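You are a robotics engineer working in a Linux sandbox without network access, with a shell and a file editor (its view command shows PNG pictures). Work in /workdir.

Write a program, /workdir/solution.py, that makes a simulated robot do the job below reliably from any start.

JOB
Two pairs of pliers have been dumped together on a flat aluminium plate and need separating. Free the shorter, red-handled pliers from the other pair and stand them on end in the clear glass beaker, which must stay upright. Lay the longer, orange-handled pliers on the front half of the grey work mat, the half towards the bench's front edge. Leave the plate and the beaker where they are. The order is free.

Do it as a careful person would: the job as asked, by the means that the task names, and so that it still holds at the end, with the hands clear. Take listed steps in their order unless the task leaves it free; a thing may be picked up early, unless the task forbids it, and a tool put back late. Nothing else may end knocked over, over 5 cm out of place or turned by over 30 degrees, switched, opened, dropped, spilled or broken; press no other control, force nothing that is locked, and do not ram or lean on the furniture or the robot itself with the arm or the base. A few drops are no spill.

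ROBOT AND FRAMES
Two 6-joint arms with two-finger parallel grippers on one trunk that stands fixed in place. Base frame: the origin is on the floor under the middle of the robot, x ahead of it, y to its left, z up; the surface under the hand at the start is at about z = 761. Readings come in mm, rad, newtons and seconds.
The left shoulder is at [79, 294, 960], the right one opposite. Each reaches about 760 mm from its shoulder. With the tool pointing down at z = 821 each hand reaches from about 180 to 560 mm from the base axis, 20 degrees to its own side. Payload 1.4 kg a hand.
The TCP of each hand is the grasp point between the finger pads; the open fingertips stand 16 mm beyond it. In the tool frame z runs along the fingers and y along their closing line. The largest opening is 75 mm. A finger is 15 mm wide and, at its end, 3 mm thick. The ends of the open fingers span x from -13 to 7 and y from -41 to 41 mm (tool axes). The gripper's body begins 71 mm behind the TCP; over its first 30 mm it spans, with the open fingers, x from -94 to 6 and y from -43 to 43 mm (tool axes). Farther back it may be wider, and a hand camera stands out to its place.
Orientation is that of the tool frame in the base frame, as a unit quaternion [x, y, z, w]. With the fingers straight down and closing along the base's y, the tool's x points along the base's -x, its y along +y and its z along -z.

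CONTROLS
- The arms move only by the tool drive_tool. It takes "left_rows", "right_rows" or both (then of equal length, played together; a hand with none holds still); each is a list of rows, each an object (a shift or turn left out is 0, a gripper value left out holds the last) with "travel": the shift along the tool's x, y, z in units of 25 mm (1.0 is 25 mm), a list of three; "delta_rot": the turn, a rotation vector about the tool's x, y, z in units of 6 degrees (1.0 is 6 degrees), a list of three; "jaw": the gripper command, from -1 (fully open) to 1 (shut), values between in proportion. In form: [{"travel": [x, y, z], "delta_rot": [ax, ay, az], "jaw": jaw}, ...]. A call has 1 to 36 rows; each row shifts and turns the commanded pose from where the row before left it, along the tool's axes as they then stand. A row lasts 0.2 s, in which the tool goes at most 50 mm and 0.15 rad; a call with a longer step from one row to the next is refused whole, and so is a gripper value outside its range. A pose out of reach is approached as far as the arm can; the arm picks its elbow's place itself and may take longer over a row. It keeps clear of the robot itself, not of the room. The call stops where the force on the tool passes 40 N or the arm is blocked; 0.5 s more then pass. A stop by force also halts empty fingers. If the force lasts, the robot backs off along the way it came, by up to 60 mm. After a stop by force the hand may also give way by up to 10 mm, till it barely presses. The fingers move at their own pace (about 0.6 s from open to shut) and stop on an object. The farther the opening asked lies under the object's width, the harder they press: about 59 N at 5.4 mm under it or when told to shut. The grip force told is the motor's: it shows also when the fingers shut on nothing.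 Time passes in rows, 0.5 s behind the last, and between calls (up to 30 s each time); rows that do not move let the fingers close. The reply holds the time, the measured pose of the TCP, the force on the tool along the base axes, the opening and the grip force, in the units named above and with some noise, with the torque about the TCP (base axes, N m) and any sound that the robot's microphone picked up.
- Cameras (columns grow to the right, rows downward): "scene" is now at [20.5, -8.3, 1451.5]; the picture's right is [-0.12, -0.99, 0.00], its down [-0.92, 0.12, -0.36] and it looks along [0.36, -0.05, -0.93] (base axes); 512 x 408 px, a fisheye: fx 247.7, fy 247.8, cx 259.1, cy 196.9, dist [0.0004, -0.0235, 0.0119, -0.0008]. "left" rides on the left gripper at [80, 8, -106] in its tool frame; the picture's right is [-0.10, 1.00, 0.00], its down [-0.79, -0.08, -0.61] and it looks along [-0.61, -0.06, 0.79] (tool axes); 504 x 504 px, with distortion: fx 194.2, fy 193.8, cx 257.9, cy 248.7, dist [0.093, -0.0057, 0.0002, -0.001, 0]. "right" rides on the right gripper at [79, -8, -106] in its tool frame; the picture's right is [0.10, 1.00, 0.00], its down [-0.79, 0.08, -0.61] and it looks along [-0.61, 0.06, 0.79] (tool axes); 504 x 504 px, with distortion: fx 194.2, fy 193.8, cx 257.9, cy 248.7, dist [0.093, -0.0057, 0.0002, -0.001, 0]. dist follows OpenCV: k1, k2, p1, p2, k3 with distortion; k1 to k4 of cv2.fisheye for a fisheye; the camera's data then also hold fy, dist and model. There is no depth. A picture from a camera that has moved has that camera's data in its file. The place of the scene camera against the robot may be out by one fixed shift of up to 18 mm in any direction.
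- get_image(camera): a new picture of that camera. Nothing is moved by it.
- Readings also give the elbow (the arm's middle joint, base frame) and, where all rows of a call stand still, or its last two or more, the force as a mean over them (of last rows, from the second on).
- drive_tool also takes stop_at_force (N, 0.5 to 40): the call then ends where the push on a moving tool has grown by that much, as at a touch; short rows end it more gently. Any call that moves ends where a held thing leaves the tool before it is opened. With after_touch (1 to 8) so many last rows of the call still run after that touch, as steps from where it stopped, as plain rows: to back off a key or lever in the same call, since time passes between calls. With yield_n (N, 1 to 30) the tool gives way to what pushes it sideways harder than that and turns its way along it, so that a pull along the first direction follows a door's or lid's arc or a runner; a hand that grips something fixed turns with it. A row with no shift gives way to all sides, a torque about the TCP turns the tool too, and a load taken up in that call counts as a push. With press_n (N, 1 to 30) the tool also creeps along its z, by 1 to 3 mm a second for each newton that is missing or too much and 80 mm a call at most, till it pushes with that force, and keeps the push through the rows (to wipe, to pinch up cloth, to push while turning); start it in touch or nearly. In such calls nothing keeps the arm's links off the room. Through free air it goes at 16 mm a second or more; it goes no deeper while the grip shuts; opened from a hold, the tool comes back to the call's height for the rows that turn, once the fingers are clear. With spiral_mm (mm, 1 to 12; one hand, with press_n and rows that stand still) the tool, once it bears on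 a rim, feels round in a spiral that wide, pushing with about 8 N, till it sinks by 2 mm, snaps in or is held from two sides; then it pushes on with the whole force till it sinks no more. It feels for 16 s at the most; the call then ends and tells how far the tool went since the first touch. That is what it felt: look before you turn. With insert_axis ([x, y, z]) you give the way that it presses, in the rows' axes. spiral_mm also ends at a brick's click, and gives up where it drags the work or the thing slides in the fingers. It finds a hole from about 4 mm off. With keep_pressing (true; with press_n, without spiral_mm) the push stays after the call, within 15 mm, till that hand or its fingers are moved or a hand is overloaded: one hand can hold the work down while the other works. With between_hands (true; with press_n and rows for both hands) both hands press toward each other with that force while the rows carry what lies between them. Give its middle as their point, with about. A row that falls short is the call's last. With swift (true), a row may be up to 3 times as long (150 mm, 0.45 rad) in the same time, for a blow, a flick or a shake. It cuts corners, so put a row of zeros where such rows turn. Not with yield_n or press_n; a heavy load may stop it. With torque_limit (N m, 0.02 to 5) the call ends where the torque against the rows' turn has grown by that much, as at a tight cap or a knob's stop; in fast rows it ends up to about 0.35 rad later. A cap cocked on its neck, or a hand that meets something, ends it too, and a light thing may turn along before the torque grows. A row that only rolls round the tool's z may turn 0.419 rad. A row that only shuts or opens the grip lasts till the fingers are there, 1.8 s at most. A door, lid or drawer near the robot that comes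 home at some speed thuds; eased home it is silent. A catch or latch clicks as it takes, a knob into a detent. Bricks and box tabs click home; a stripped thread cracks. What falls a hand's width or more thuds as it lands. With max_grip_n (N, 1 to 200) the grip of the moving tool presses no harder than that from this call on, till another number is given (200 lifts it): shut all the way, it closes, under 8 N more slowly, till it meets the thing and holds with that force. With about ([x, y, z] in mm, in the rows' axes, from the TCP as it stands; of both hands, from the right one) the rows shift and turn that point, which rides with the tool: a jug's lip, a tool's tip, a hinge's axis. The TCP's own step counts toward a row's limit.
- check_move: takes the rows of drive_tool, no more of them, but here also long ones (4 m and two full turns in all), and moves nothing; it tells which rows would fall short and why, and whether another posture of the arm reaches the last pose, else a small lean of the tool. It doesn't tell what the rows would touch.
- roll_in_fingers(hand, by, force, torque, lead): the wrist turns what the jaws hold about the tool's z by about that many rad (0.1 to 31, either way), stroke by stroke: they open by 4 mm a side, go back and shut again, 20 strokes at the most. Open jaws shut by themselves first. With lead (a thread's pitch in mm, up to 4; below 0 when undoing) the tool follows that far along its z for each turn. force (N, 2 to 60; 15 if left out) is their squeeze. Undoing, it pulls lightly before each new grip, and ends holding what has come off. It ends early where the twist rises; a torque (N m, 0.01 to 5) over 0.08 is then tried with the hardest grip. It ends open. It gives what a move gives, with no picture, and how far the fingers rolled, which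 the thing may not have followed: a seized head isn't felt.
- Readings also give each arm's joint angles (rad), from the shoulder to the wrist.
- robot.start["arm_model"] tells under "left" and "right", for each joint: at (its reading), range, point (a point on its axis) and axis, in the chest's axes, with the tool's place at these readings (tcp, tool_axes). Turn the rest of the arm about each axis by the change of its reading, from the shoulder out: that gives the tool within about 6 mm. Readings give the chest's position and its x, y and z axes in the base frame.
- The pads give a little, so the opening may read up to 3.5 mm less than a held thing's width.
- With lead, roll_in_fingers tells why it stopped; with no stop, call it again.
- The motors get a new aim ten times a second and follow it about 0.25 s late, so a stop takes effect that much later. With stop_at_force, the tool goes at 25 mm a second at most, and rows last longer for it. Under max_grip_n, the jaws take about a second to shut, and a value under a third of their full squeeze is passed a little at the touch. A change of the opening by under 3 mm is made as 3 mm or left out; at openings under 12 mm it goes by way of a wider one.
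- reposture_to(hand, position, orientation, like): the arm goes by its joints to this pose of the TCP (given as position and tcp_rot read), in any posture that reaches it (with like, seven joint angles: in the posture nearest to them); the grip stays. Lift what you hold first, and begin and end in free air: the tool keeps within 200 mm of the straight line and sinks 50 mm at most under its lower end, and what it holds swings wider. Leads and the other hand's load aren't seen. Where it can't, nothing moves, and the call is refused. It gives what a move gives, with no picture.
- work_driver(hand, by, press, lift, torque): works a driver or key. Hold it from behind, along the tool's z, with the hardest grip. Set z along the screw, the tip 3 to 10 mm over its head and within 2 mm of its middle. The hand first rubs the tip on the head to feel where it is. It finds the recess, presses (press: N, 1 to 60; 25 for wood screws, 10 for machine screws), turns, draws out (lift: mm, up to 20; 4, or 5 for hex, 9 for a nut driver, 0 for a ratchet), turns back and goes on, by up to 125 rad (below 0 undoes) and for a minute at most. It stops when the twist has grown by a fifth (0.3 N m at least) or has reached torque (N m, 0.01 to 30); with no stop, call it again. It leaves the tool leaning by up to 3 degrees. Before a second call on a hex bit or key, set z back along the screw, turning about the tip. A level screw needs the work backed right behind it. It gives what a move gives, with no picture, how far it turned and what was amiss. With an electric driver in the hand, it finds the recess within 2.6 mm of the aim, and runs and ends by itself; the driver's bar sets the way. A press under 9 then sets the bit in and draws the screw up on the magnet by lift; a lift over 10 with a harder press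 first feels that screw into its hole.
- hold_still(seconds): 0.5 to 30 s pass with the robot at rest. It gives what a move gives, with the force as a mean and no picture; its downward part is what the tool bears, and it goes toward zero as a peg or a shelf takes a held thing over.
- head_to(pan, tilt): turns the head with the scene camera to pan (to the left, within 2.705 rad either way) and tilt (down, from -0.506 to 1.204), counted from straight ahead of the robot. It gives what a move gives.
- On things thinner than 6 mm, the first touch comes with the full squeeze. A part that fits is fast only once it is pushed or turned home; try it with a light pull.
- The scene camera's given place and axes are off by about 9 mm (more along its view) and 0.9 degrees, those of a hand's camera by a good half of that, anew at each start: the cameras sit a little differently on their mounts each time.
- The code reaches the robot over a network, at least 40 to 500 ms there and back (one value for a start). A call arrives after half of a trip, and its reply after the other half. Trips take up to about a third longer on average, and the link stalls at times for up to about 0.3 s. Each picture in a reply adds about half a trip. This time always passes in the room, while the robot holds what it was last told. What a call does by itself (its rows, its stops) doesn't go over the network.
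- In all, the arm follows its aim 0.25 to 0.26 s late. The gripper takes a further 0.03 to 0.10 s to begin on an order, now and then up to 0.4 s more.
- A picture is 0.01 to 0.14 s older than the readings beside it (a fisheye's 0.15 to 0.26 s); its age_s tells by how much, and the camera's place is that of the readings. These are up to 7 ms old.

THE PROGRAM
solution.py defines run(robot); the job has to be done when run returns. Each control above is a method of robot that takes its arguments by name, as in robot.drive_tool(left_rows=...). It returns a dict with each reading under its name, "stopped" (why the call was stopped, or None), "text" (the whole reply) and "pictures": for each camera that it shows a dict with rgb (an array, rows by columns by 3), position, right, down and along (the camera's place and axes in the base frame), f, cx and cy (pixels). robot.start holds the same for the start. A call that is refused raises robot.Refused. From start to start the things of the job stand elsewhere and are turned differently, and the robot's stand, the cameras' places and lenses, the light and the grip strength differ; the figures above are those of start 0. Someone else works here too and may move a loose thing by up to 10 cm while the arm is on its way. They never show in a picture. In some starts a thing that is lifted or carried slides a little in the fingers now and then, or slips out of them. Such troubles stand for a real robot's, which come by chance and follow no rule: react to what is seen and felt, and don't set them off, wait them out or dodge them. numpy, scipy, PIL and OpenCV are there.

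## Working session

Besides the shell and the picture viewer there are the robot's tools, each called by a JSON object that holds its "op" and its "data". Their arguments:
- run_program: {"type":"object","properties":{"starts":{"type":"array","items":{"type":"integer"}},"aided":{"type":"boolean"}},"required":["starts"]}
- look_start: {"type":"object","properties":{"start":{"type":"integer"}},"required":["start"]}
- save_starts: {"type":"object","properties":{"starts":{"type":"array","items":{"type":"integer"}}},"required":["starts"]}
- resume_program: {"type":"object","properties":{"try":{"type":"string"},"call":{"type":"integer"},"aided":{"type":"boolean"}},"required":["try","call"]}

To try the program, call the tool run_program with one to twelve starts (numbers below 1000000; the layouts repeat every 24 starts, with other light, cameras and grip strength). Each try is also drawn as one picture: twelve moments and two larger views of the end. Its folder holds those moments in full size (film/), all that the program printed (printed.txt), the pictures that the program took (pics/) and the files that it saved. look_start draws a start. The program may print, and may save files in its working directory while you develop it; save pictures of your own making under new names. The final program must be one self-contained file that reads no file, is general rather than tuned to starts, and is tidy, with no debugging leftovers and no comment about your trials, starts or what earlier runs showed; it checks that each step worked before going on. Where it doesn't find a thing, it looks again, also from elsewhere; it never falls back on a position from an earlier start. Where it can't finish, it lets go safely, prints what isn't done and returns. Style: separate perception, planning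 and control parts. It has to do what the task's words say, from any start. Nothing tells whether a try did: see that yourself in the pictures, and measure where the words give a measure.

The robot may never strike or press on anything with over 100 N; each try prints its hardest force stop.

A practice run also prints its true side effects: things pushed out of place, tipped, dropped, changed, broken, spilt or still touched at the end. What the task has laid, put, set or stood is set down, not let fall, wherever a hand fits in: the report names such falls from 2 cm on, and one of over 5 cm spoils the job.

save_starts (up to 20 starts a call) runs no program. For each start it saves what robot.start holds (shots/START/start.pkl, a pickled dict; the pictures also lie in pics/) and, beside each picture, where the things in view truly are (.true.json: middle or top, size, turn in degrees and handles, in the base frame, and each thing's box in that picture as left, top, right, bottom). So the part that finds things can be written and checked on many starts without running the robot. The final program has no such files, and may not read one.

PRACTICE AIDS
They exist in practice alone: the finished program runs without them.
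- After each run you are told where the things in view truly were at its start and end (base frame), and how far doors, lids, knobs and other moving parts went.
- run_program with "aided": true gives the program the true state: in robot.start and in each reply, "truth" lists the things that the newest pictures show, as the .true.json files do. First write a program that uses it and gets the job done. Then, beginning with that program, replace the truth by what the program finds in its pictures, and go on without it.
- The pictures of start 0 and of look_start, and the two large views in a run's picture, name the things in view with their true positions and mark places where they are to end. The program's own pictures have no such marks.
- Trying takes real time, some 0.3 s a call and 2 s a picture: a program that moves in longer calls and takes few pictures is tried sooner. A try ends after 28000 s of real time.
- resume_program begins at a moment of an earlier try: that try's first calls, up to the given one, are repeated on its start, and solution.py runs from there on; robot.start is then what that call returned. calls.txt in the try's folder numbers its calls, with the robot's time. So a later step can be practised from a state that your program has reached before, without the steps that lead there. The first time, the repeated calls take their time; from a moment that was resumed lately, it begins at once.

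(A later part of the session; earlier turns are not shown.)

```bash
cd /workdir; ls src dev | head -120; wc -l src/*.py
```

```text
dev:
a.png
b.png
c1.py
c2.py
c3.py
c4.py
c5.py
c6.py
c7.py
cam.py
cams5.pkl
common.py
cover.pkl
dbg.py
e1.py
e2.py
e3.py
e4.py
ed.py
ends.py
exp_head.py
exp_late.py
exp_lift.py
exp_piles.py
exp_touch.py
explib.py
fake.py
fits.pkl
grips.py
k1.py
key.sh
kin.py
load.py
mont.py
pl.py
scenes.pkl
scenes0.png
scenes1.png
scenes2.pkl
show.py
show2.py
slips.py
src_011
src_013
src_017
src_020
src_022
t0.py
t1.py
t10.py
t2.py
t20.py
t21.py
t22.py
t23.py
t24.py
t25.py
t26.py
t27.py
t28.py
t29.py
t3.py
t30.py
t31.py
t4.py
t40.py
t41.py
t42.py
t43.py
t44.py
t45.py
t46.py
t47.py
t48.py
t49.py
t5.py
t50.py
t51.py
t52.py
t53.py
t54.py
t55.py
t56.py
t57.py
t58.py
t59.py
t6.py
t60.py
t7.py
t8.py
t9.py

src:
build.sh
p0_base.py
p1a_perception.py
p1b_survey.py
p1c_hand.py
p2_planning.py
p3_control.py
  102 src/p0_base.py
  376 src/p1a_perception.py
  172 src/p1b_survey.py
   76 src/p1c_hand.py
  446 src/p2_planning.py
  479 src/p3_control.py
 1651 total
```

```bash
cd /workdir; cat src/p3_control.py
```

```text
# ============================================================================
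# Control
# ============================================================================

class Setback(Exception):
    """A step did not work out; the job goes on from a new look at the bench."""


class Hand:
    """One arm with its gripper and camera.

    `reading` is the tool's pose as the motors tell it, `aim` the pose that the
    arm was last told, and `pose` where the fingers are in the world.
    """

    # How far the aim may lie beyond a goal; this bounds the push on whatever is in the way.
    LEAD = (np.array([-14, -14, -13]), np.array([14, 14, 35]))
    LEAD_ANGLE = 4 * DEG

    def __init__(self, robot, side):
        self.robot, self.side = robot, side
        self.arm = Arm(robot.start, side)
        self.note(robot.start)
        self.aim, self.aim_in_doubt = self.reading, False
        self.mount = inverse(self.reading) @ View(robot.start["pictures"][side]).pose
        self.offset = self.usual_offset = np.zeros(3)
        self.twist = np.eye(4)
        self.finger_shifts = []
        self.load, self.load_seen = None, False
        self.trail = []

    def note(self, reply):
        turn = Rotation.from_quat(reply[f"{self.side}_tcp_rot"]).as_matrix()
        self.reading = frame(reply[f"{self.side}_position"], turn)
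        self.opening = reply[f"{self.side}_gripper_width"]
        self.joints = reply[f"{self.side}_joint angles"]

    @property
    def pose(self):
        return shifted(self.reading, self.offset) @ self.twist

    @property
    def lowest(self):
        """The height of the load's lowest point."""
        return carry(self.pose, self.load.footprint)[:, 2].min()

    def tie(self, view, seen, known):
        """Tie the hand and its picture to the world by a thing whose pose is known, if it is seen."""
        if seen is None:
            return False
        correction = known @ inverse(seen.pose)
        pose = correction @ self.pose
        view.pose = correction @ view.pose
        self.offset = pose[:3, 3] - self.reading[:3, 3]
        self.twist = frame(turn=turn_between(self.reading, pose))
        return True

    def look(self):
        """A picture in the world's axes, with the gripper left out."""
        view = View(self.robot.get_image(camera=self.side)["pictures"][self.side])
        self.reading = view.pose @ inverse(self.mount)
        if self.load is None and self.opening > FULL_OPENING - 2 and len(self.finger_shifts) < 5:
            match = find_fingers(view, self.reading, self.opening)
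            if match:
                self.finger_shifts.append(carry(inverse(self.reading), match.pose[:3, 3]))
        shift = np.median(self.finger_shifts, axis=0) if self.finger_shifts else np.zeros(3)
        view.pose = self.pose @ frame(-shift) @ self.mount
        hide_gripper(view, self.pose, self.opening)
        return view

    def drive(self, rows):
        reply = self.robot.drive_tool(**{f"{self.side}_rows": rows})
        self.note(reply)
        fell_short = "out of reach" in reply["text"]
        if reply["stopped"] or fell_short:
            self.aim = self.reading
            self.aim_in_doubt |= fell_short
        self.check_load()
        if reply["stopped"] or fell_short:
            raise Setback(f"the {self.side} arm was stopped: {reply['stopped'] or 'out of reach'}")

    def follow(self, aims):
        """Take the tool through poses as the arm reads them, one a row."""
        aims = self.arm.within_limits(aims)
        for first in range(0, len(aims), 36):
            rows = []
            for aim in aims[first:first + 36]:
                rows.append({"travel": (carry(inverse(self.aim), aim[:3, 3]) / 25).tolist(),
                             "delta_rot": (turn_between(self.aim, aim) / (6 * DEG)).tolist()})
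                self.aim = aim
            self.drive(rows)

    def renew_aim(self):
        """Tell the arm its aim outright after it has fallen short; this needs free air."""
        if self.aim_in_doubt:
            self.aim_in_doubt = False
            self.note(self.robot.reposture_to(
                hand=self.side, position=self.aim[:3, 3].tolist(), like=list(self.joints),
                orientation=Rotation.from_matrix(self.aim[:3, :3]).as_quat().tolist()))

    def check_load(self):
        if self.load is not None and self.opening < 6:
            name, self.load = self.load.shape.cue, None
            raise Setback(f"the {name} pliers have slipped out of the fingers")

    def sweep(self, path):
        """Go along a dense path, starting and ending gently."""
        lengths = [max(distance / 30, angle / 0.1) for distance, angle in map(gap, path, path[1:])]
        along = np.r_[0, np.cumsum(lengths)]
        shares = np.linspace(0, 1, int(along[-1] * 1.3) + 3)[1:]
        shares = (shares + shares ** 2 * (3 - 2 * shares)) / 2
        aims, last = [], self.aim
        for index in np.minimum(np.searchsorted(along, shares * along[-1]), len(path) - 1):
            aims += list(line_between(last, path[index], 45, 0.14))
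            last = path[index]
        self.twist, self.trail = np.eye(4), []
        self.follow(aims)

    def move(self, goal, tolerance=1.5, step=12.0):
        """Go straight to a pose in the world and make up for the soft joints; tells what is left."""
        wanted = shifted(goal @ inverse(self.twist), -self.offset)
        self.trail.append(self.pose)
        for _ in range(5):
            distance, angle = gap(self.reading, wanted)
            if max(distance, angle / (0.7 * DEG)) < tolerance:
                break
            lead = np.clip(self.aim[:3, 3] - self.reading[:3, 3], *self.LEAD)
            turn = turn_between(self.reading, self.aim)
            turn = unit(turn) * min(np.linalg.norm(turn), self.LEAD_ANGLE)
            self.follow(line_between(self.aim, shifted(wanted @ frame(turn=turn), lead), step, 0.06))
        return gap(self.reading, wanted)[0]

    def retrace(self):
        """Go back the way that the hand has come since its last long move."""
        for pose in self.trail[::-1]:
            self.move(pose, 8)
        self.trail = []

    def touch_down(self, reach):
        """Sink in small steps till the load or the fingers are borne from below; tells if they are."""
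        self.trail.append(self.pose)
        start = self.reading[2, 3]
        free_lag = min(start - self.aim[2, 3] + 18, 6)  # joint friction holds the arm up at first
        while start - self.reading[2, 3] < reach:
            before = self.reading[2, 3]
            self.follow([shifted(self.aim, -4 * UP)])
            lag = self.reading[2, 3] - self.aim[2, 3]
            if before - self.reading[2, 3] > 2.5:
                free_lag = lag
            if lag > free_lag + 9:
                self.follow([shifted(self.aim, 6 * UP)])
                return True
        return False

    def open(self, opening=FULL_OPENING):
        self.load = None
        if abs(self.opening - opening) > 2:
            self.drive([{"jaw": max(-1.0, 1 - 2 * opening / FULL_OPENING)}, {}])

    def shut(self):
        self.drive([{"jaw": 1.0}, {}, {}])


class Job:
    """The job's steps; each checks its outcome and raises a Setback if that is amiss."""

    HEAD_POSES = ((0.0, 1.05), (-0.3, 1.15), (0.3, 0.95))
    ATTEMPTS = 25  # for each pair

    def __init__(self, robot):
        self.robot = robot
        self.hands = [Hand(robot, "left"), Hand(robot, "right")]
        self.scene = self.planner = self.last_rim = None
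        self.source = None            # the hand's pose when it last took up a pair
        self.misses = []              # the parts on which grips have failed since then
        self.squeezes = 0             # tries since then to shut a pair that lies open
        self.orange_set_down = True   # false from its lift till it is laid down

    @property
    def holder(self):
        return next((hand for hand in self.hands if hand.load), None)

    # -- Looking ---------------------------------------------------------------

    def survey(self):
        """Take the arms out of the way and look at the bench, from elsewhere if need be."""
        for hand in self.hands:
            hand.retrace()
            self.park(hand)
            hand.renew_aim()
            hand.offset = hand.usual_offset
        held = [hand.load.shape for hand in self.hands if hand.load]
        for pan, tilt in self.HEAD_POSES:
            self.robot.head_to(pan=pan, tilt=tilt)
            view = View(self.robot.get_image(camera="scene")["pictures"]["scene"])
            scene = read_scene(view, self.scene and self.scene.mat, self.last_rim)
            if scene is None:
                continue
            self.scene, self.planner = scene, Planner(scene, self.hands)
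            self.last_rim = self.last_rim if scene.rim is None else scene.rim
            found = [*scene.lying, *held] + [RED] * scene.red_stands
            if scene.rim is not None and RED in found and ORANGE in found:
                return
        if self.scene is None:
            raise Setback("the mat is not to be seen")

    def look(self, hand):
        """A picture of the hand's camera; it also tells anew how a load sits in the fingers."""
        view = hand.look()
        if hand.load is not None:
            held = find_held(view, hand.pose, hand.load)
            hand.load_seen = held is not None
            if hand.load_seen:
                hand.load = held.at(inverse(hand.pose) @ held.pose)
            hide_pliers(view, hand.load.at(hand.pose @ hand.load.pose))
        return view

    def tie_to_plate(self, hand, view):
        """Only a plate that is close by fills enough of the picture to go by it alone."""
        plate = self.scene.plate
        close = plate is not None and gap(hand.pose, plate)[0] < 210
        return close and hand.tie(view, find_plate(view, plate), plate)

    def tie_to_ground(self, hand, view):
        spot = level_frame(*hand.pose[:2, 3], MAT_Z)
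        return hand.tie(view, find_ground(view, self.scene, spot), spot)

    def tie_to_rim(self, hand, reach):
        view = self.look(hand)
        if not hand.load_seen:
            raise Setback("the pliers have shifted in the fingers")
        return hand.tie(view, find_rim(view, self.scene.rim, reach), self.scene.rim)

    def sight(self, hand, pair, first):
        """A lying pair as the hand's camera sees it, for the first time or once more."""
        view = self.look(hand)
        if not self.tie_to_plate(hand, view):
            self.tie_to_ground(hand, view)
        height = resting_height(pair, self.scene)
        if height is None:
            seen = find_near(view, pair, 40 if first else 15, 10 if first else 5)
        else:
            seen = find_near(view, pair.at(flattened(pair.pose, height)), 40 if first else 15, 1)
        if seen is None:
            raise Setback(f"the {pair.shape.cue} pliers are not where they were")
        self.scene.lying[pair.shape] = seen
        if first and piled(self.scene):
            hide_pliers(view, seen)
            under = self.scene.lying[ORANGE]
            self.scene.lying[ORANGE] = find_near(view, under, 8, 1) or under
        return seen

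    # -- Moving ----------------------------------------------------------------

    def travel(self, hand, goal):
        path = self.planner.route(hand, goal)
        if path is None:
            raise Setback(f"the {hand.side} arm has no free way")
        hand.sweep(path)

    def park(self, hand):
        goal = shifted(park_pose(hand.side), hand.offset)
        if gap(hand.pose, goal)[0] < 50:
            return
        if self.planner is None:
            hand.sweep(line_between(hand.reading, goal, 5, 0.02))
        else:
            self.travel(hand, goal)

    # -- Steps -----------------------------------------------------------------

    def hover(self, pair, choose):
        """Bring a hand over a pair and settle on a grip, by choose(hands, pair), from what it sees."""
        hands, arrived = self.hands, False
        for _ in range(3):
            grip = choose(hands, pair)
            if grip is None:
                raise Setback(f"no hand has a useful grip on the {pair.shape.cue} pliers")
            hand, above = grip.hand, shifted(pair.pose @ grip.pose, HOVER * UP)
            distance, angle = gap(hand.pose, above)
            if arrived and distance < 60 and angle < 35 * DEG:
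                return pair, grip
            hand.open()
            self.travel(hand, above)
            pair = self.sight(hand, pair, first=True)
            for other in self.hands:
                if other is hand or not other.finger_shifts:
                    other.offset = other.usual_offset = hand.offset
            hands, arrived = [hand], True
        return pair, grip

    def enclose(self, pair, grip):
        """Shut the fingers on a lying pair; returns the pair in the tool's axes."""
        hand = grip.hand
        flat = resting_height(pair, self.scene) is not None
        hand.open(grip.opening)
        for height, tolerance in ((42, 2.5), (19, 1.5), (8 if flat else 4, 1.5)):
            hand.move(shifted(pair.pose @ grip.pose, height * UP), tolerance)
            pair = self.sight(hand, pair, first=False)
        goal = pair.pose @ grip.pose
        hand.move(shifted(goal, 4 * flat * UP))
        if flat:
            hand.touch_down(10)
        if hand.pose[2, 3] - goal[2, 3] > (7 if flat else 5):
            self.misses.append(grip.part)
            raise Setback(f"the fingers do not get round the {pair.shape.cue} pliers")
        load = centred(pair.at(inverse(hand.pose) @ pair.pose))
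        hand.shut()
        return load

    def close_up(self, pair):
        """Squeeze a pair that lies open, so that the fingers fit round more of it."""
        self.squeezes += 1
        pair, grip = self.hover(pair, self.planner.squeeze)
        self.enclose(pair, grip)
        grip.hand.open()

    def pick(self, pair):
        """Take up a lying pair with a grip that suits what follows."""
        self.squeezes = 0
        under = [self.scene.lying[ORANGE]] if piled(self.scene) else []
        pair, grip = self.hover(pair, partial(self.planner.choose, misses=self.misses))
        hand, load = grip.hand, self.enclose(pair, grip)
        if not -7 < hand.opening - held_width(load) < 6:
            self.misses.append(grip.part)
            hand.open(grip.opening)
            raise Setback(f"the fingers did not shut on the {pair.shape.cue} pliers alone")
        hand.load, hand.trail, self.source = load, [], hand.pose
        self.orange_set_down &= pair.shape is not ORANGE
        hand.follow(line_between(hand.aim, shifted(hand.aim, 42 * UP), 6, 1))
        hand.follow(line_between(hand.aim, shifted(hand.aim, (HOVER - 20) * UP), 15, 1))
        view = self.look(hand)
        if any(find_held(view, hand.pose, other.at(inverse(self.source) @ other.pose)) for other in under):
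            self.misses.append(grip.part)
            self.put_back(hand)
            raise Setback("the orange pliers came along")
        self.misses.clear()
        self.tie_to_ground(hand, view)

    def put_back(self, hand):
        """Set the load down where it was taken from."""
        above = shifted(self.source, HOVER * UP)
        if gap(hand.pose, above)[0] > 60:
            self.travel(hand, above)
            self.tie_to_ground(hand, self.look(hand))
        hand.move(shifted(self.source, 15 * UP), 3)
        hand.touch_down(30)
        hand.open()
        hand.move(above, 10)
        hand.trail = []

    def stand(self, hand):
        """Stand the red pliers head down in the beaker."""
        _, mouth = self.planner.stand(hand, hand.load)

        def bring_tip_to(height, tolerance):
            hand.move(at_beaker(mouth, hand.load, height * UP), tolerance)

        self.travel(hand, shifted(first_look(mouth, hand.load), 25 * UP - 15 * mouth[:3, 0]))
        for viewpoint, tolerance, reach in ((first_look, 6, 40), (last_look, 4, 18)):
            for side in (0, 1, -1):
                hand.move(viewpoint(mouth, hand.load, side), tolerance)
                if self.tie_to_rim(hand, reach):
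                    break
            else:
                raise Setback("the beaker is not where it was")
        bring_tip_to(20, 3)
        bring_tip_to(-18, 3)
        self.tie_to_rim(hand, 9)
        bring_tip_to(-45, 2.5)
        self.look(hand)
        bring_tip_to(-72, 2.5)
        if not hand.touch_down(32):
            raise Setback("the pliers do not reach the beaker's bottom")
        self.look(hand)
        if hand.lowest > RIM_Z - BEAKER_DEPTH + 20:
            raise Setback("the pliers are held up above the beaker's bottom")
        hand.open()
        self.scene.red_stands = True
        self.planner = Planner(self.scene, self.hands)
        hand.trail = []
        hand.move(hand.pose @ frame((0, 0, -65)), 12)
        hand.move(shifted(hand.pose, 50 * UP), 12)
        hand.trail = []

    def lay(self, hand, spots):
        """Lay the held pliers flat on the best of these resting places."""
        _, spot = self.planner.lay(hand, hand.load, spots)
        self.travel(hand, shifted(staged(spot @ inverse(hand.load.pose)), 25 * UP))
        self.tie_to_ground(hand, self.look(hand))
        hand.move(staged(spot @ inverse(hand.load.pose)), 4)
        self.tie_to_ground(hand, self.look(hand))
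        hand.move(shifted(spot, SKIM * UP) @ inverse(hand.load.pose), 2.5)
        self.tie_to_ground(hand, self.look(hand))
        hand.move(shifted(spot, 14 * UP) @ inverse(hand.load.pose), 2)
        if not hand.touch_down(28):
            raise Setback("the pliers do not reach the surface")
        self.tie_to_ground(hand, self.look(hand))
        if hand.lowest > spot[2, 3] + 15:
            raise Setback("the pliers are held up above the surface")
        tool = hand.pose
        self.orange_set_down |= hand.load.shape is ORANGE
        hand.open(hand.opening + 12)
        hand.move(shifted(tool, SKIM * UP), 5)
        hand.move(staged(tool), 10)
        hand.trail = []

    def put_aside(self, hand):
        """Lay the load on the bench, or else back where it was."""
        if self.planner.put_aside(hand, hand.load) > 0:
            self.lay(hand, self.planner.bench_spots(hand.load.shape))
        else:
            self.put_back(hand)

    # -- The whole job ---------------------------------------------------------

    def undone(self):
        """The pairs that are not yet where they belong."""
        scene, holder = self.scene, self.holder
        done = [RED] if scene and scene.red_stands else []
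        if scene and ORANGE in scene.lying and on_front_half(scene.lying[ORANGE], scene.mat):
            done.append(ORANGE)
        return [pliers for pliers in (RED, ORANGE)
                if pliers not in done or (holder and holder.load.shape is pliers)]

    def advance(self, pliers):
        """Bring a pair to its place, or at least to where it can be gripped better."""
        if pliers is RED and self.scene.rim is None:
            raise Setback("the beaker is not to be seen")
        if self.holder is None:
            pair = self.scene.lying.get(pliers)
            if pair is None:
                raise Setback(f"the {pliers.cue} pliers are not to be seen")
            if pair.splay > WIDE_SPLAY and self.squeezes < 2 and not piled(self.scene):
                return self.close_up(pair)
            self.pick(pair)
        hand = self.holder
        if not hand.load_seen or self.planner.finish(hand, hand.load) < 0.05:
            self.put_aside(hand)
        elif pliers is RED:
            self.stand(hand)
        else:
            self.lay(hand, self.planner.mat_spots)

    def next_pair(self, attempts):
        """The pair to work on: the one in hand, else one that is worth a try and not lain on.

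        Orange pliers that have fallen onto their place are taken up and laid down properly.
        """
        if self.holder:
            return self.holder.load.shape
        wanted = self.undone() + ([] if self.orange_set_down else [ORANGE])
        return next((pliers for pliers in wanted
                     if attempts[pliers] < self.ATTEMPTS and (pliers is RED or not piled(self.scene))), None)

    def work(self):
        attempts = {RED: 0, ORANGE: 0}
        for _ in range(3 * self.ATTEMPTS):
            try:
                self.survey()
                pliers = self.next_pair(attempts)
                if pliers is None:
                    return
                attempts[pliers] += 1
                if attempts[pliers] <= self.ATTEMPTS:
                    self.advance(pliers)
                else:
                    self.put_back(self.holder)
            except (Setback, self.robot.Refused) as setback:
                print(f"Setback: {setback}.")


def run(robot):
    job = Job(robot)
    job.work()
    wanted = {RED: "the red pliers do not stand in the beaker",
              ORANGE: "the orange pliers do not lie on the mat's front half"}
    for pliers in job.undone():
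        print(f"Not done: {wanted[pliers]}.")
```

```bash
cd /workdir; cat src/p2_planning.py
```

```text
# ============================================================================
# Planning
# ============================================================================

GRIP_DEPTH = {"handles": 7.5, "head": 6.0}  # of the fingertips under the pair's middle plane
HOVER = 100.0        # height over a thing from which the hand first looks at it
SKIM = 20.0          # height at which the fingers clear a pair that lies flat
WIDE_SPLAY = 4 * DEG  # handles that are splayed further are shut before they are gripped
FAIR = 0.2           # a rating that will do

# Where along a pair it may be gripped, and by how many degrees the fingers' slanted back
# edges may be tipped toward it; each with the best rating that such a grip can earn.
GRIP_PLACES = {(RED, "handles"): ((12, 2.0), (4, 0.9), (-6, 0.6), (30, 0.5), (46, 0.3)),
               (RED, "head"): ((96, 0.9), (84, 0.6), (106, 0.5)),
               (ORANGE, "handles"): ((50, 2.0), (30, 0.95), (66, 0.9), (8, 0.6), (82, 0.3)),
               (ORANGE, "head"): ((88, 0.9), (95, 0.6))}
GRIP_TILTS = {RED: ((25, 2.0), (30, 2.0), (20, 0.95), (12, 0.9), (0, 0.9), (-10, 0.5)),
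              ORANGE: ((12, 2.0), (24, 2.0), (0, 0.9), (-10, 0.5))}

# By how many degrees a pair may be set down with one handle first, and the best rating for that.
LAY_ROLLS = ((0, 2.0), (8, 0.95), (15, 0.85))

# Balls (x, y, z, radius) in the tool's axes that cover one finger and the gripper's body.
FINGER_BALLS = np.array([(0, 1, 12, 6), (-5, 6, -15, 10), (-5, 16, -50, 12),
                         (-40, 8, -25, 10), (-45, 14, -55, 12), (-85, 8, -62, 12)], float)
BODY_BALLS = np.array([(x, y, -85, 20) for x in (-12, -44, -76) for y in (-26, 26)]
                      + [(-44, 0, -120, 38), (-44, 0, -165, 40), (80, 0, -106, 28), (35, 0, -120, 22)])

TRUNK = np.array([(130, y, z) for y in range(-400, 401, 20) for z in range(760, 981, 20)], float)


def angle_about(axis, start, end):
    """The turn about an axis that brings one direction nearest to another."""
    start, end = (v - (v @ axis)[..., None] * axis for v in (start, end))
    return np.arctan2(np.cross(start, end) @ axis, (start * end).sum(-1))


class Arm:
    """The kinematics of one arm, for many poses at a time."""

    JOINTS = [0, 1, 3, 4, 5, 6]
    HARMLESS = np.array([0, 0, 0, 0, 0, 0.08])  # by how much each joint may fall short

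    def __init__(self, start, side):
        model = start["arm_model"][side]
        chest = frame(start["chest position"], np.transpose(start["chest axes"]))
        self.zero = np.array(model["at"])[self.JOINTS]
        self.low, self.high = np.array(model["range"])[self.JOINTS].T
        self.points = carry(chest, np.array(model["point"])[self.JOINTS])
        self.axes = unit(np.array(model["axis"])[self.JOINTS] @ chest[:3, :3].T)
        self.home = chest @ frame(model["tcp"], Rotation.from_matrix(
            np.transpose(model["tool_axes"])).as_matrix())
        self.wrist = self.points[5] + self.axes[5] * ((self.points[4] - self.points[5]) @ self.axes[5])

        # Balls that cover the forearm and the wrist's motor, and the joint that carries each.
        elbow, hinge = self.points[2:4]
        motor = self.wrist + 60 * unit(self.points[4] - self.wrist)
        self.balls = np.vstack([np.linspace(elbow, hinge, 6), motor, motor + (hinge - self.wrist) * 0.6])
        self.radii = np.array([45, 42, 40, 40, 40, 45, 40, 34])
        self.carriers = [2] * 6 + [3] * 2

    def _swing(self, joint, angles):
        poses = np.tile(np.eye(4), (len(angles), 1, 1))
        poses[:, :3, :3] = Rotation.from_rotvec(angles[:, None] * self.axes[joint]).as_matrix()
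        poses[:, :3, 3] = self.points[joint] - poses[:, :3, :3] @ self.points[joint]
        return poses

    def forward(self, joints):
        """The tool's poses, and the centres of the arm's balls."""
        swings = (self._swing(joint, angles) for joint, angles in enumerate((joints - self.zero).T))
        motions = list(itertools.accumulate(swings, np.matmul))
        centres = [motions[joint][:, :3, :3] @ ball + motions[joint][:, :3, 3]
                   for joint, ball in zip(self.carriers, self.balls)]
        return motions[-1] @ self.home, np.stack(centres, axis=1)

    def solve(self, poses):
        """The joint angles for tool poses, and how far they stay from the arm's limits."""
        base, pitch, yaw, roll = self.axes[[0, 1, 4, 5]]
        shoulder, elbow, hinge = self.points[1:4]
        motion = poses @ inverse(self.home)
        wrist = motion[:, :3, :3] @ self.wrist + motion[:, :3, 3]
        pan = angle_about(base, self.wrist - self.points[0], wrist - self.points[0])
        motion = self._swing(0, -pan) @ motion

        pointing = motion[:, :3, :3] @ roll
        at_home = angle_about(yaw, pitch, roll)
        sway = np.sign(at_home) * np.arccos(np.clip(pointing @ pitch, -1, 1)) - at_home
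        swayed = self._swing(4, sway)[:, :3, :3]
        dip = angle_about(pitch, swayed @ roll, pointing)
        dipped = self._swing(1, dip)[:, :3, :3]
        spin = angle_about(roll, yaw, np.swapaxes(dipped @ swayed, 1, 2) @ motion[:, :3, :3] @ yaw)

        goal = motion[:, :3, :3] @ self.wrist + motion[:, :3, 3] + dipped @ (hinge - self.wrist)
        upper, fore, span = (np.linalg.norm(np.cross(v, pitch), axis=-1)
                             for v in (elbow - shoulder, hinge - elbow, goal - shoulder))
        bend = np.arccos(np.clip((span ** 2 - upper ** 2 - fore ** 2) / (2 * upper * fore), -1, 1))
        at_home = angle_about(pitch, elbow - shoulder, hinge - elbow)
        flex = np.sign(at_home) * bend - at_home
        flexed = self._swing(2, flex)[:, :3, :3] @ (hinge - elbow) + elbow
        lift = angle_about(pitch, flexed - shoulder, goal - shoulder)

        signs = np.sign(self.axes[1:4] @ pitch)
        joints = self.zero + np.column_stack(
            [pan, signs[0] * lift, signs[1] * flex, signs[2] * (dip - lift - flex), sway, spin])
        middle = (self.low + self.high) / 2
        joints = middle + (joints - middle + np.pi) % (2 * np.pi) - np.pi
        margin = (np.minimum(joints - self.low, self.high - joints) + self.HARMLESS).min(1)
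        return joints, np.minimum(margin, (bend - 0.25) / 2)

    def within_limits(self, poses):
        """The nearest poses that the joints allow, keeping the place rather than the turn."""
        allowed = np.array(poses)
        for _ in range(2):
            allowed[:, :3, 3] = np.array(poses)[:, :3, 3]
            joints = self.solve(allowed)[0]
            limited = np.clip(joints, self.low + 0.035, self.high - 0.035)
            beyond = (limited != joints).any(1)
            allowed[beyond] = self.forward(limited)[0][beyond]
        return allowed


def grips_on(pair, part):
    """Poses of the tool on a pair, each with the best rating that it can earn.

    The fingers lie square on the handles, but stay level on the narrow head. With facing 1
    the hand's camera is on the side of the head, with -1 on that of the handles.
    """
    for (place, by_place), facing, (tilt, by_tilt) in itertools.product(
            GRIP_PLACES[pair.shape, part], (1, -1), GRIP_TILTS[pair.shape]):
        seat = frame((place, 0, 0))
        if part == "head":
            seat = inverse(pair.pose) @ level_frame(*carry(pair.pose, (place, 0, 0)), yaw_of(pair.pose))
        pose = frame(turn=np.diag([facing, -facing, -1.0])) @ frame(turn=(0, tilt * DEG, 0))
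        ends = carry(pose, FINGER_END)
        shift = (-ends[:, 0].mean(), 0, -GRIP_DEPTH[part] - ends[:, 2].min())
        by_sight = 0.25 if part == "head" and facing == 1 else 2.0  # the handles are out of view
        yield seat @ shifted(pose, shift), min(by_place, by_tilt, by_sight)


def rods_beside(pairs, tool):
    """Where points of these pairs lie on the closing line, and how deep inside a finger's outline."""
    rods = np.vstack([np.empty((0, 3))] + [pair.points(pair.shape.rods) for pair in pairs])
    x, y, z = carry(inverse(tool), rods).T
    (front, _, end), (back, _, _) = FINGER_END
    return y, np.min([front - x, end - z, (x - back + end - z) / np.sqrt(2)], axis=0)


def finger_places(pair, others, tool, width):
    """Rating, opening and sideways shift with which the fingers best get down beside a width.

    Another pair must not be caught as they shut, be it by one finger deep beside it or by
    both. Where it lies deep it is better missed, but a finger that lands on it is low enough.
    """
    out = width / 2 + np.arange(2, 24, 0.5)
    own, own_depth = rods_beside([pair], tool)
    other, depth = rods_beside(others, tool)
    ratings, swept = [], []
    for side in (1, -1):
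        clear, landing = (
            np.abs(side * np.r_[own[own_depth > -8], other[depth > least]] - out[:, None]).min(1, initial=30)
            - Pliers.HALF_THICKNESS - FINGER_THICKNESS / 2 for least in (-8, 0))
        ratings.append(np.maximum(soft_cap((clear - 1) / 3), 0.4 * soft_cap((landing - 1) / 3)))
        in_the_way = (side * other > width / 2 - 5) & (side * other < out[:, None])
        swept.append(np.where(in_the_way, depth, -20).max(1, initial=-20))
    free = (np.maximum.outer(*swept) < 3.5) * np.interp(np.minimum.outer(*swept), [-7, -3], [1, 0.1])
    openings, shifts = out[:, None] + out - FINGER_THICKNESS, (out[:, None] - out) / 2
    rating = np.minimum.outer(*ratings) * free * (openings <= FULL_OPENING) * (np.abs(shifts) <= 9)
    best = np.unravel_index(np.argmax(rating - 0.001 * np.abs(shifts)), rating.shape)
    return rating[best], openings[best], shifts[best]


def held_width(load):
    """The width of what lies between the fingers."""
    return load.shape.width(inverse(load.pose)[0, 3], load.splay)


def centred(load):
    """A load as it sits once the fingers have shut on it."""
    middle = carry(load.pose, (inverse(load.pose)[0, 3], 0, 0))
    return Placed(load.shape, shifted(load.pose, (0, -middle[1], 0)))


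def upright_dip(load):
    """How far the fingers point down while the red pliers in them hang head down."""
    return np.arcsin(load.pose[2, 0])


def at_beaker(mouth, load, shift, dip=None):
    """The tool's pose with the red pliers' tip at a shift from the beaker's mouth.

    The mouth's x points away from the hand. A dip turns the hand's camera toward the rim.
    """
    lean = 0 if dip is None else dip - upright_dip(load)
    swing = frame(RED.tip * UP, (0, lean, 0)) @ frame(-RED.tip * UP)
    return mouth @ frame(shift) @ swing @ head_down(0) @ inverse(load.pose)


def first_look(mouth, load, side=0):
    """Where the hand first looks past the red pliers at the rim, from straight before it or from a side."""
    return at_beaker(mouth, load, (-50 - 15 * abs(side), 45 * side, 42), 37 * DEG)


def last_look(mouth, load, side=0):
    """Where it looks again before they go in."""
    return at_beaker(mouth, load, (-40 - 5 * abs(side), 22 * side, 22 + 5 * abs(side)), 30 * DEG)


def park_pose(side):
    """Where a hand is out of the scene camera's way."""
    sign = 1 if side == "left" else -1
    return level_frame(255, sign * 410, 1035, sign * 225 * DEG) @ frame(turn=(np.pi, 0, 0))


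def staged(poses):
    """Where the hand waits before it comes in low, from the robot's side, to lay a thing down."""
    return shifted(poses, (-45, 0, 55))


def on_front_half(pair, mat):
    x, y, _ = carry(inverse(mat), pair.footprint).T
    return x.min() > -MAT_SIZE[0] / 2 - 6 and x.max() < 6 and np.abs(y).max() < MAT_SIZE[1] / 2


def piled(scene):
    """Whether the red pliers lie on the orange ones."""
    return len(scene.lying) == 2 and overlap(scene.lying[ORANGE], scene.lying[RED])


def resting_height(pair, scene):
    """The height of a pair's middle if it lies flat on one surface, else None."""
    ground = ground_under(pair, scene.plate)
    if piled(scene) or np.mean(ground == np.median(ground)) < 0.8:
        return None
    return np.median(ground) + 7.5


def hand_balls(load):
    finger = FINGER_BALLS + (0, (FULL_OPENING if load is None else held_width(load) + 10) / 2, 0, 0)
    return np.vstack([finger, finger * (1, -1, 1, 1), BODY_BALLS])


def load_balls(load):
    return np.column_stack([load.footprint, np.full(len(load.footprint), 6)])


def soft_cap(rating):
    return np.minimum(rating, 0.9 + 0.1 * rating)


@dataclass
class Grip:
    """A hand's pose on a pair, and the opening with which it gets there."""

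    hand: object
    part: str
    pose: np.ndarray
    opening: float
    rating: float


class Planner:
    """Chooses grips, resting places and routes in one surveyed scene.

    Choices are rated by their tightest margin: 1 is comfortable, 0 is no margin at all.
    """

    def __init__(self, scene, hands):
        self.scene, self.hands = scene, hands
        beaker = [] if scene.rim is None else [beaker_points(scene.rim, scene.red_stands)]
        self.without_beaker = cKDTree(np.vstack([scene.clutter, TRUNK]))
        self.everything = cKDTree(np.vstack([scene.clutter, TRUNK] + beaker))
        self.known_spots = {}

    def room(self, hand, joints, balls, obstacles, floor=-np.inf):
        """The least free space round the arm's and the tool's balls, per set of joint angles."""
        poses, on_arm = hand.arm.forward(joints)
        centres = balls[:, :3] @ np.swapaxes(poses[:, :3, :3], 1, 2) + poses[:, None, :3, 3]
        centres = np.concatenate([centres, on_arm], axis=1) + hand.offset
        radii = np.r_[balls[:, 3], hand.arm.radii]
        distance = np.minimum(obstacles.query(centres, distance_upper_bound=85)[0], 85)
        return (np.minimum(distance, centres[..., 2] - floor) - radii).min(1)

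    def rate(self, hand, stages, balls, obstacles, rating, bar):
        """Lower the ratings of choices by how well the hand takes up their poses in all stages."""
        rating = np.array(rating, float)
        for with_room in (False, True):
            for poses in stages:
                alive = np.flatnonzero(rating > bar)
                if not len(alive):
                    return rating
                joints, margin = hand.arm.solve(shifted(poses[alive], -hand.offset))
                if with_room:
                    share = (self.room(hand, joints, balls, obstacles) - 2) / 23
                else:
                    share = margin / 0.2
                rating[alive] = np.minimum(rating[alive], soft_cap(share))
        return rating

    def reach(self, hand, tools, rating, bar=0.0):
        """The same for coming down from above to these poses with open fingers."""
        return self.rate(hand, [tools, shifted(tools, HOVER * UP)], hand_balls(None), self.everything, rating, bar)

    def route(self, hand, goal):
        """Poses, as the arm reads them, that lead to a goal clear of all things; or None."""
        arm = hand.arm
        ends = arm.solve(np.array([hand.reading, shifted(goal, -hand.offset)]))[0]
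        ends = np.clip(ends, arm.low, arm.high)
        balls = hand_balls(hand.load)
        if hand.load is not None:
            balls = np.vstack([balls, load_balls(hand.load)])
        share = np.linspace(0, 1, 31)

        def room(joints):
            return self.room(hand, joints, balls, self.everything, floor=PLATE_Z + 15)

        first, last = np.minimum(room(ends) - 3, 30)
        needed = np.interp(share, [0, 0.4, 0.6, 1], [first, 30, 30, last])
        scatter = np.random.default_rng(0).normal(size=(400, 6)) * np.linspace(0, 0.6, 400)[:, None]
        best, best_slack = None, -12
        for via in np.clip(ends.mean(0) + scatter, arm.low + 0.1, arm.high - 0.1):
            joints = np.clip(CubicSpline([0, 0.5, 1], [ends[0], via, ends[1]])(share), arm.low, arm.high)
            slack = (room(joints) - needed).min()
            if slack > best_slack:
                best, best_slack = joints, slack
            if slack >= 0:
                break
        return None if best is None else arm.forward(CubicSpline(share, best)(np.linspace(0, 1, 200)))[0]

    def stand(self, hand, load, bar=0.0):
        """Rating, and the beaker's mouth as turned for the hand."""
        if self.scene.rim is None:
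            return 0.0, None
        azimuths = np.arange(-180, 180, 7.5) * DEG
        mouths = np.array([level_frame(*self.scene.rim[:3, 3], azimuth) for azimuth in azimuths])
        bottoms = at_beaker(mouths, load, -BEAKER_DEPTH * UP)
        over_rim = carry(bottoms[0], [*FINGER_END, (-45, 0, -17)])[:, 2].min() - RIM_Z
        ceiling = soft_cap(min((over_rim - 2) / 8, (upright_dip(load) - 0.1) / 0.2))
        stages = [bottoms, first_look(mouths, load), last_look(mouths, load),
                  at_beaker(mouths, load, 20 * UP), bottoms @ frame((0, 0, -60))]
        ratings = self.rate(hand, stages, hand_balls(None), self.without_beaker,
                            np.full(len(mouths), ceiling), bar)
        return ratings.max(), mouths[ratings.argmax()]

    def spots(self, pliers, area, size, yaws, flat_things):
        """Poses of the pliers lying inside a rectangle, rated by their distance from edges and things."""
        cell, border = 4.0, 8.0
        half = np.array(size) / 2 + border
        x, y = np.meshgrid(*(np.arange(-h, h + 1, cell) for h in half), indexing="ij")
        ground = carry(area, np.stack([x, y, 0 * x], -1))
        ground[..., 2] = BENCH_Z + 2
        others = [pair.footprint for pair in self.scene.lying.values() if pair.shape is not pliers]
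        things = cKDTree(np.vstack([self.everything.data, *others, *flat_things]))
        from_things = np.minimum(things.query(ground, distance_upper_bound=60)[0], 60)
        from_edges = np.minimum(half[0] - np.abs(x), half[1] - np.abs(y)) - border
        free = soft_cap(np.minimum((from_things - 3) / 13, (from_edges + 3) / 16))
        places = np.random.default_rng(0).permutation(np.column_stack([x[free > 0], y[free > 0]]))
        poses, ratings = [], []
        for yaw in np.asarray(yaws) * DEG:
            fitting, rating = places, np.full(len(places), 2.0)
            for point in carry(level_frame(0, 0, 0, yaw), pliers.footprint[::-1])[:, :2]:
                cells = (fitting + point + half).T / cell
                rating = np.minimum(rating, ndimage.map_coordinates(free, cells, order=1))
                fitting, rating = fitting[rating > 0.05], rating[rating > 0.05]
            for index in np.argsort(-np.minimum(rating, 1), kind="stable")[:150]:
                poses.append(area @ level_frame(*fitting[index], Pliers.HALF_THICKNESS + 1, yaw))
                ratings.append(rating[index])
        return np.reshape(poses, (-1, 4, 4)), np.array(ratings)

    @cached_property
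    def mat_spots(self):
        """Resting places for the orange pliers on the mat's front half."""
        front_half = self.scene.mat @ frame((-MAT_SIZE[0] / 4, 0, 0))
        return self.spots(ORANGE, front_half, (MAT_SIZE[0] / 2, MAT_SIZE[1] - 50), range(0, 360, 4), [])

    def bench_spots(self, pliers):
        """Places on the bench, left of the beaker; best are those from which a hand can finish."""
        if pliers not in self.known_spots:
            plate = self.scene.plate
            covered = [] if plate is None else [carry(plate, PLATE.points * s) for s in np.linspace(0, 1, 12)]
            area = level_frame(340, 200, BENCH_Z)
            poses, ratings = self.spots(pliers, area, (240, 440), range(0, 360, 15), covered)
            grip = next(grips_on(Placed(pliers, frame()), "handles"))[0]
            load = Placed(pliers, inverse(grip))
            onward = [self.reach(hand, poses @ grip, np.minimum(ratings, self.finish(hand, load)))
                      for hand in self.hands]
            self.known_spots[pliers] = poses, np.max([ratings / 10, *onward], axis=0)
        return self.known_spots[pliers]

    def lay(self, hand, load, spots, bar=0.0):
        """Rating and pose for setting the load down on the best of these resting places."""
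        flat, ratings = spots
        best = (0.0, None)
        for roll, ceiling in LAY_ROLLS if len(flat) else ():
            toward_robot = Rotation.from_rotvec(np.outer(np.sign(flat[:, 0, 1]), (roll * DEG, 0, 0)))
            poses = shifted(flat, 22 * np.sin(roll * DEG) * UP)
            poses[:, :3, :3] = flat[:, :3, :3] @ toward_robot.as_matrix()
            tools = poses @ inverse(load.pose)
            stages = [tools, shifted(tools, SKIM * UP), staged(tools)]
            rating = self.rate(hand, stages, hand_balls(load), self.everything,
                               np.minimum(ratings, ceiling), bar)
            if rating.max() > bar:
                best, bar = (rating.max(), poses[rating.argmax()]), rating.max() + 0.03
        return best

    def finish(self, hand, load, bar=0.0):
        """The rating for bringing a load to where it belongs."""
        if load.shape is RED:
            return self.stand(hand, load, bar)[0]
        return self.lay(hand, load, self.mat_spots, bar)[0]

    def put_aside(self, hand, load, bar=0.0):
        """The rating for laying a load on the bench."""
        return self.lay(hand, load, self.bench_spots(load.shape), bar)[0]

    def best_grip(self, hands, pair, part, sequel=None):
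        """The best grip on a part of a pair, or None; sequel(hand, load, bar) rates what follows."""
        others = [other for other in self.scene.lying.values() if other.shape is not pair.shape]
        best, bar = None, 0.03
        for grip, ceiling in grips_on(pair, part):
            tool, load = pair.pose @ grip, pair.at(inverse(grip))
            play, opening, shift = finger_places(pair, others, tool, held_width(load))
            for hand in hands:
                rating = self.reach(hand, tool[None], [min(ceiling, play)], bar)[0]
                if sequel and rating > bar:
                    rating = min(rating, sequel(hand, centred(load), bar))
                if rating > bar:
                    best, bar = Grip(hand, part, grip @ frame((0, shift, 0)), opening, rating), rating + 0.03
        return best

    def squeeze(self, hands, pair):
        """The best grip for just shutting a pair, or None."""
        grips = filter(None, [self.best_grip(hands, pair, part) for part in GRIP_DEPTH])
        return max(grips, key=lambda grip: grip.rating, default=None)

    def choose(self, hands, pair, misses):
        """A grip that serves to the end, or else the best one for putting the pair aside.

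        `misses` lists the parts on which a grip has just failed; those are trusted less.
        """
        def trust(grip):
            return grip.rating * 0.15 ** misses.count(grip.part) if grip else 0

        grips = [self.best_grip(hands, pair, "handles", self.finish)]
        if trust(grips[0]) < FAIR:
            grips += [self.best_grip(hands, pair, part, self.put_aside) for part in GRIP_DEPTH]
        return max(grips, key=trust)
```

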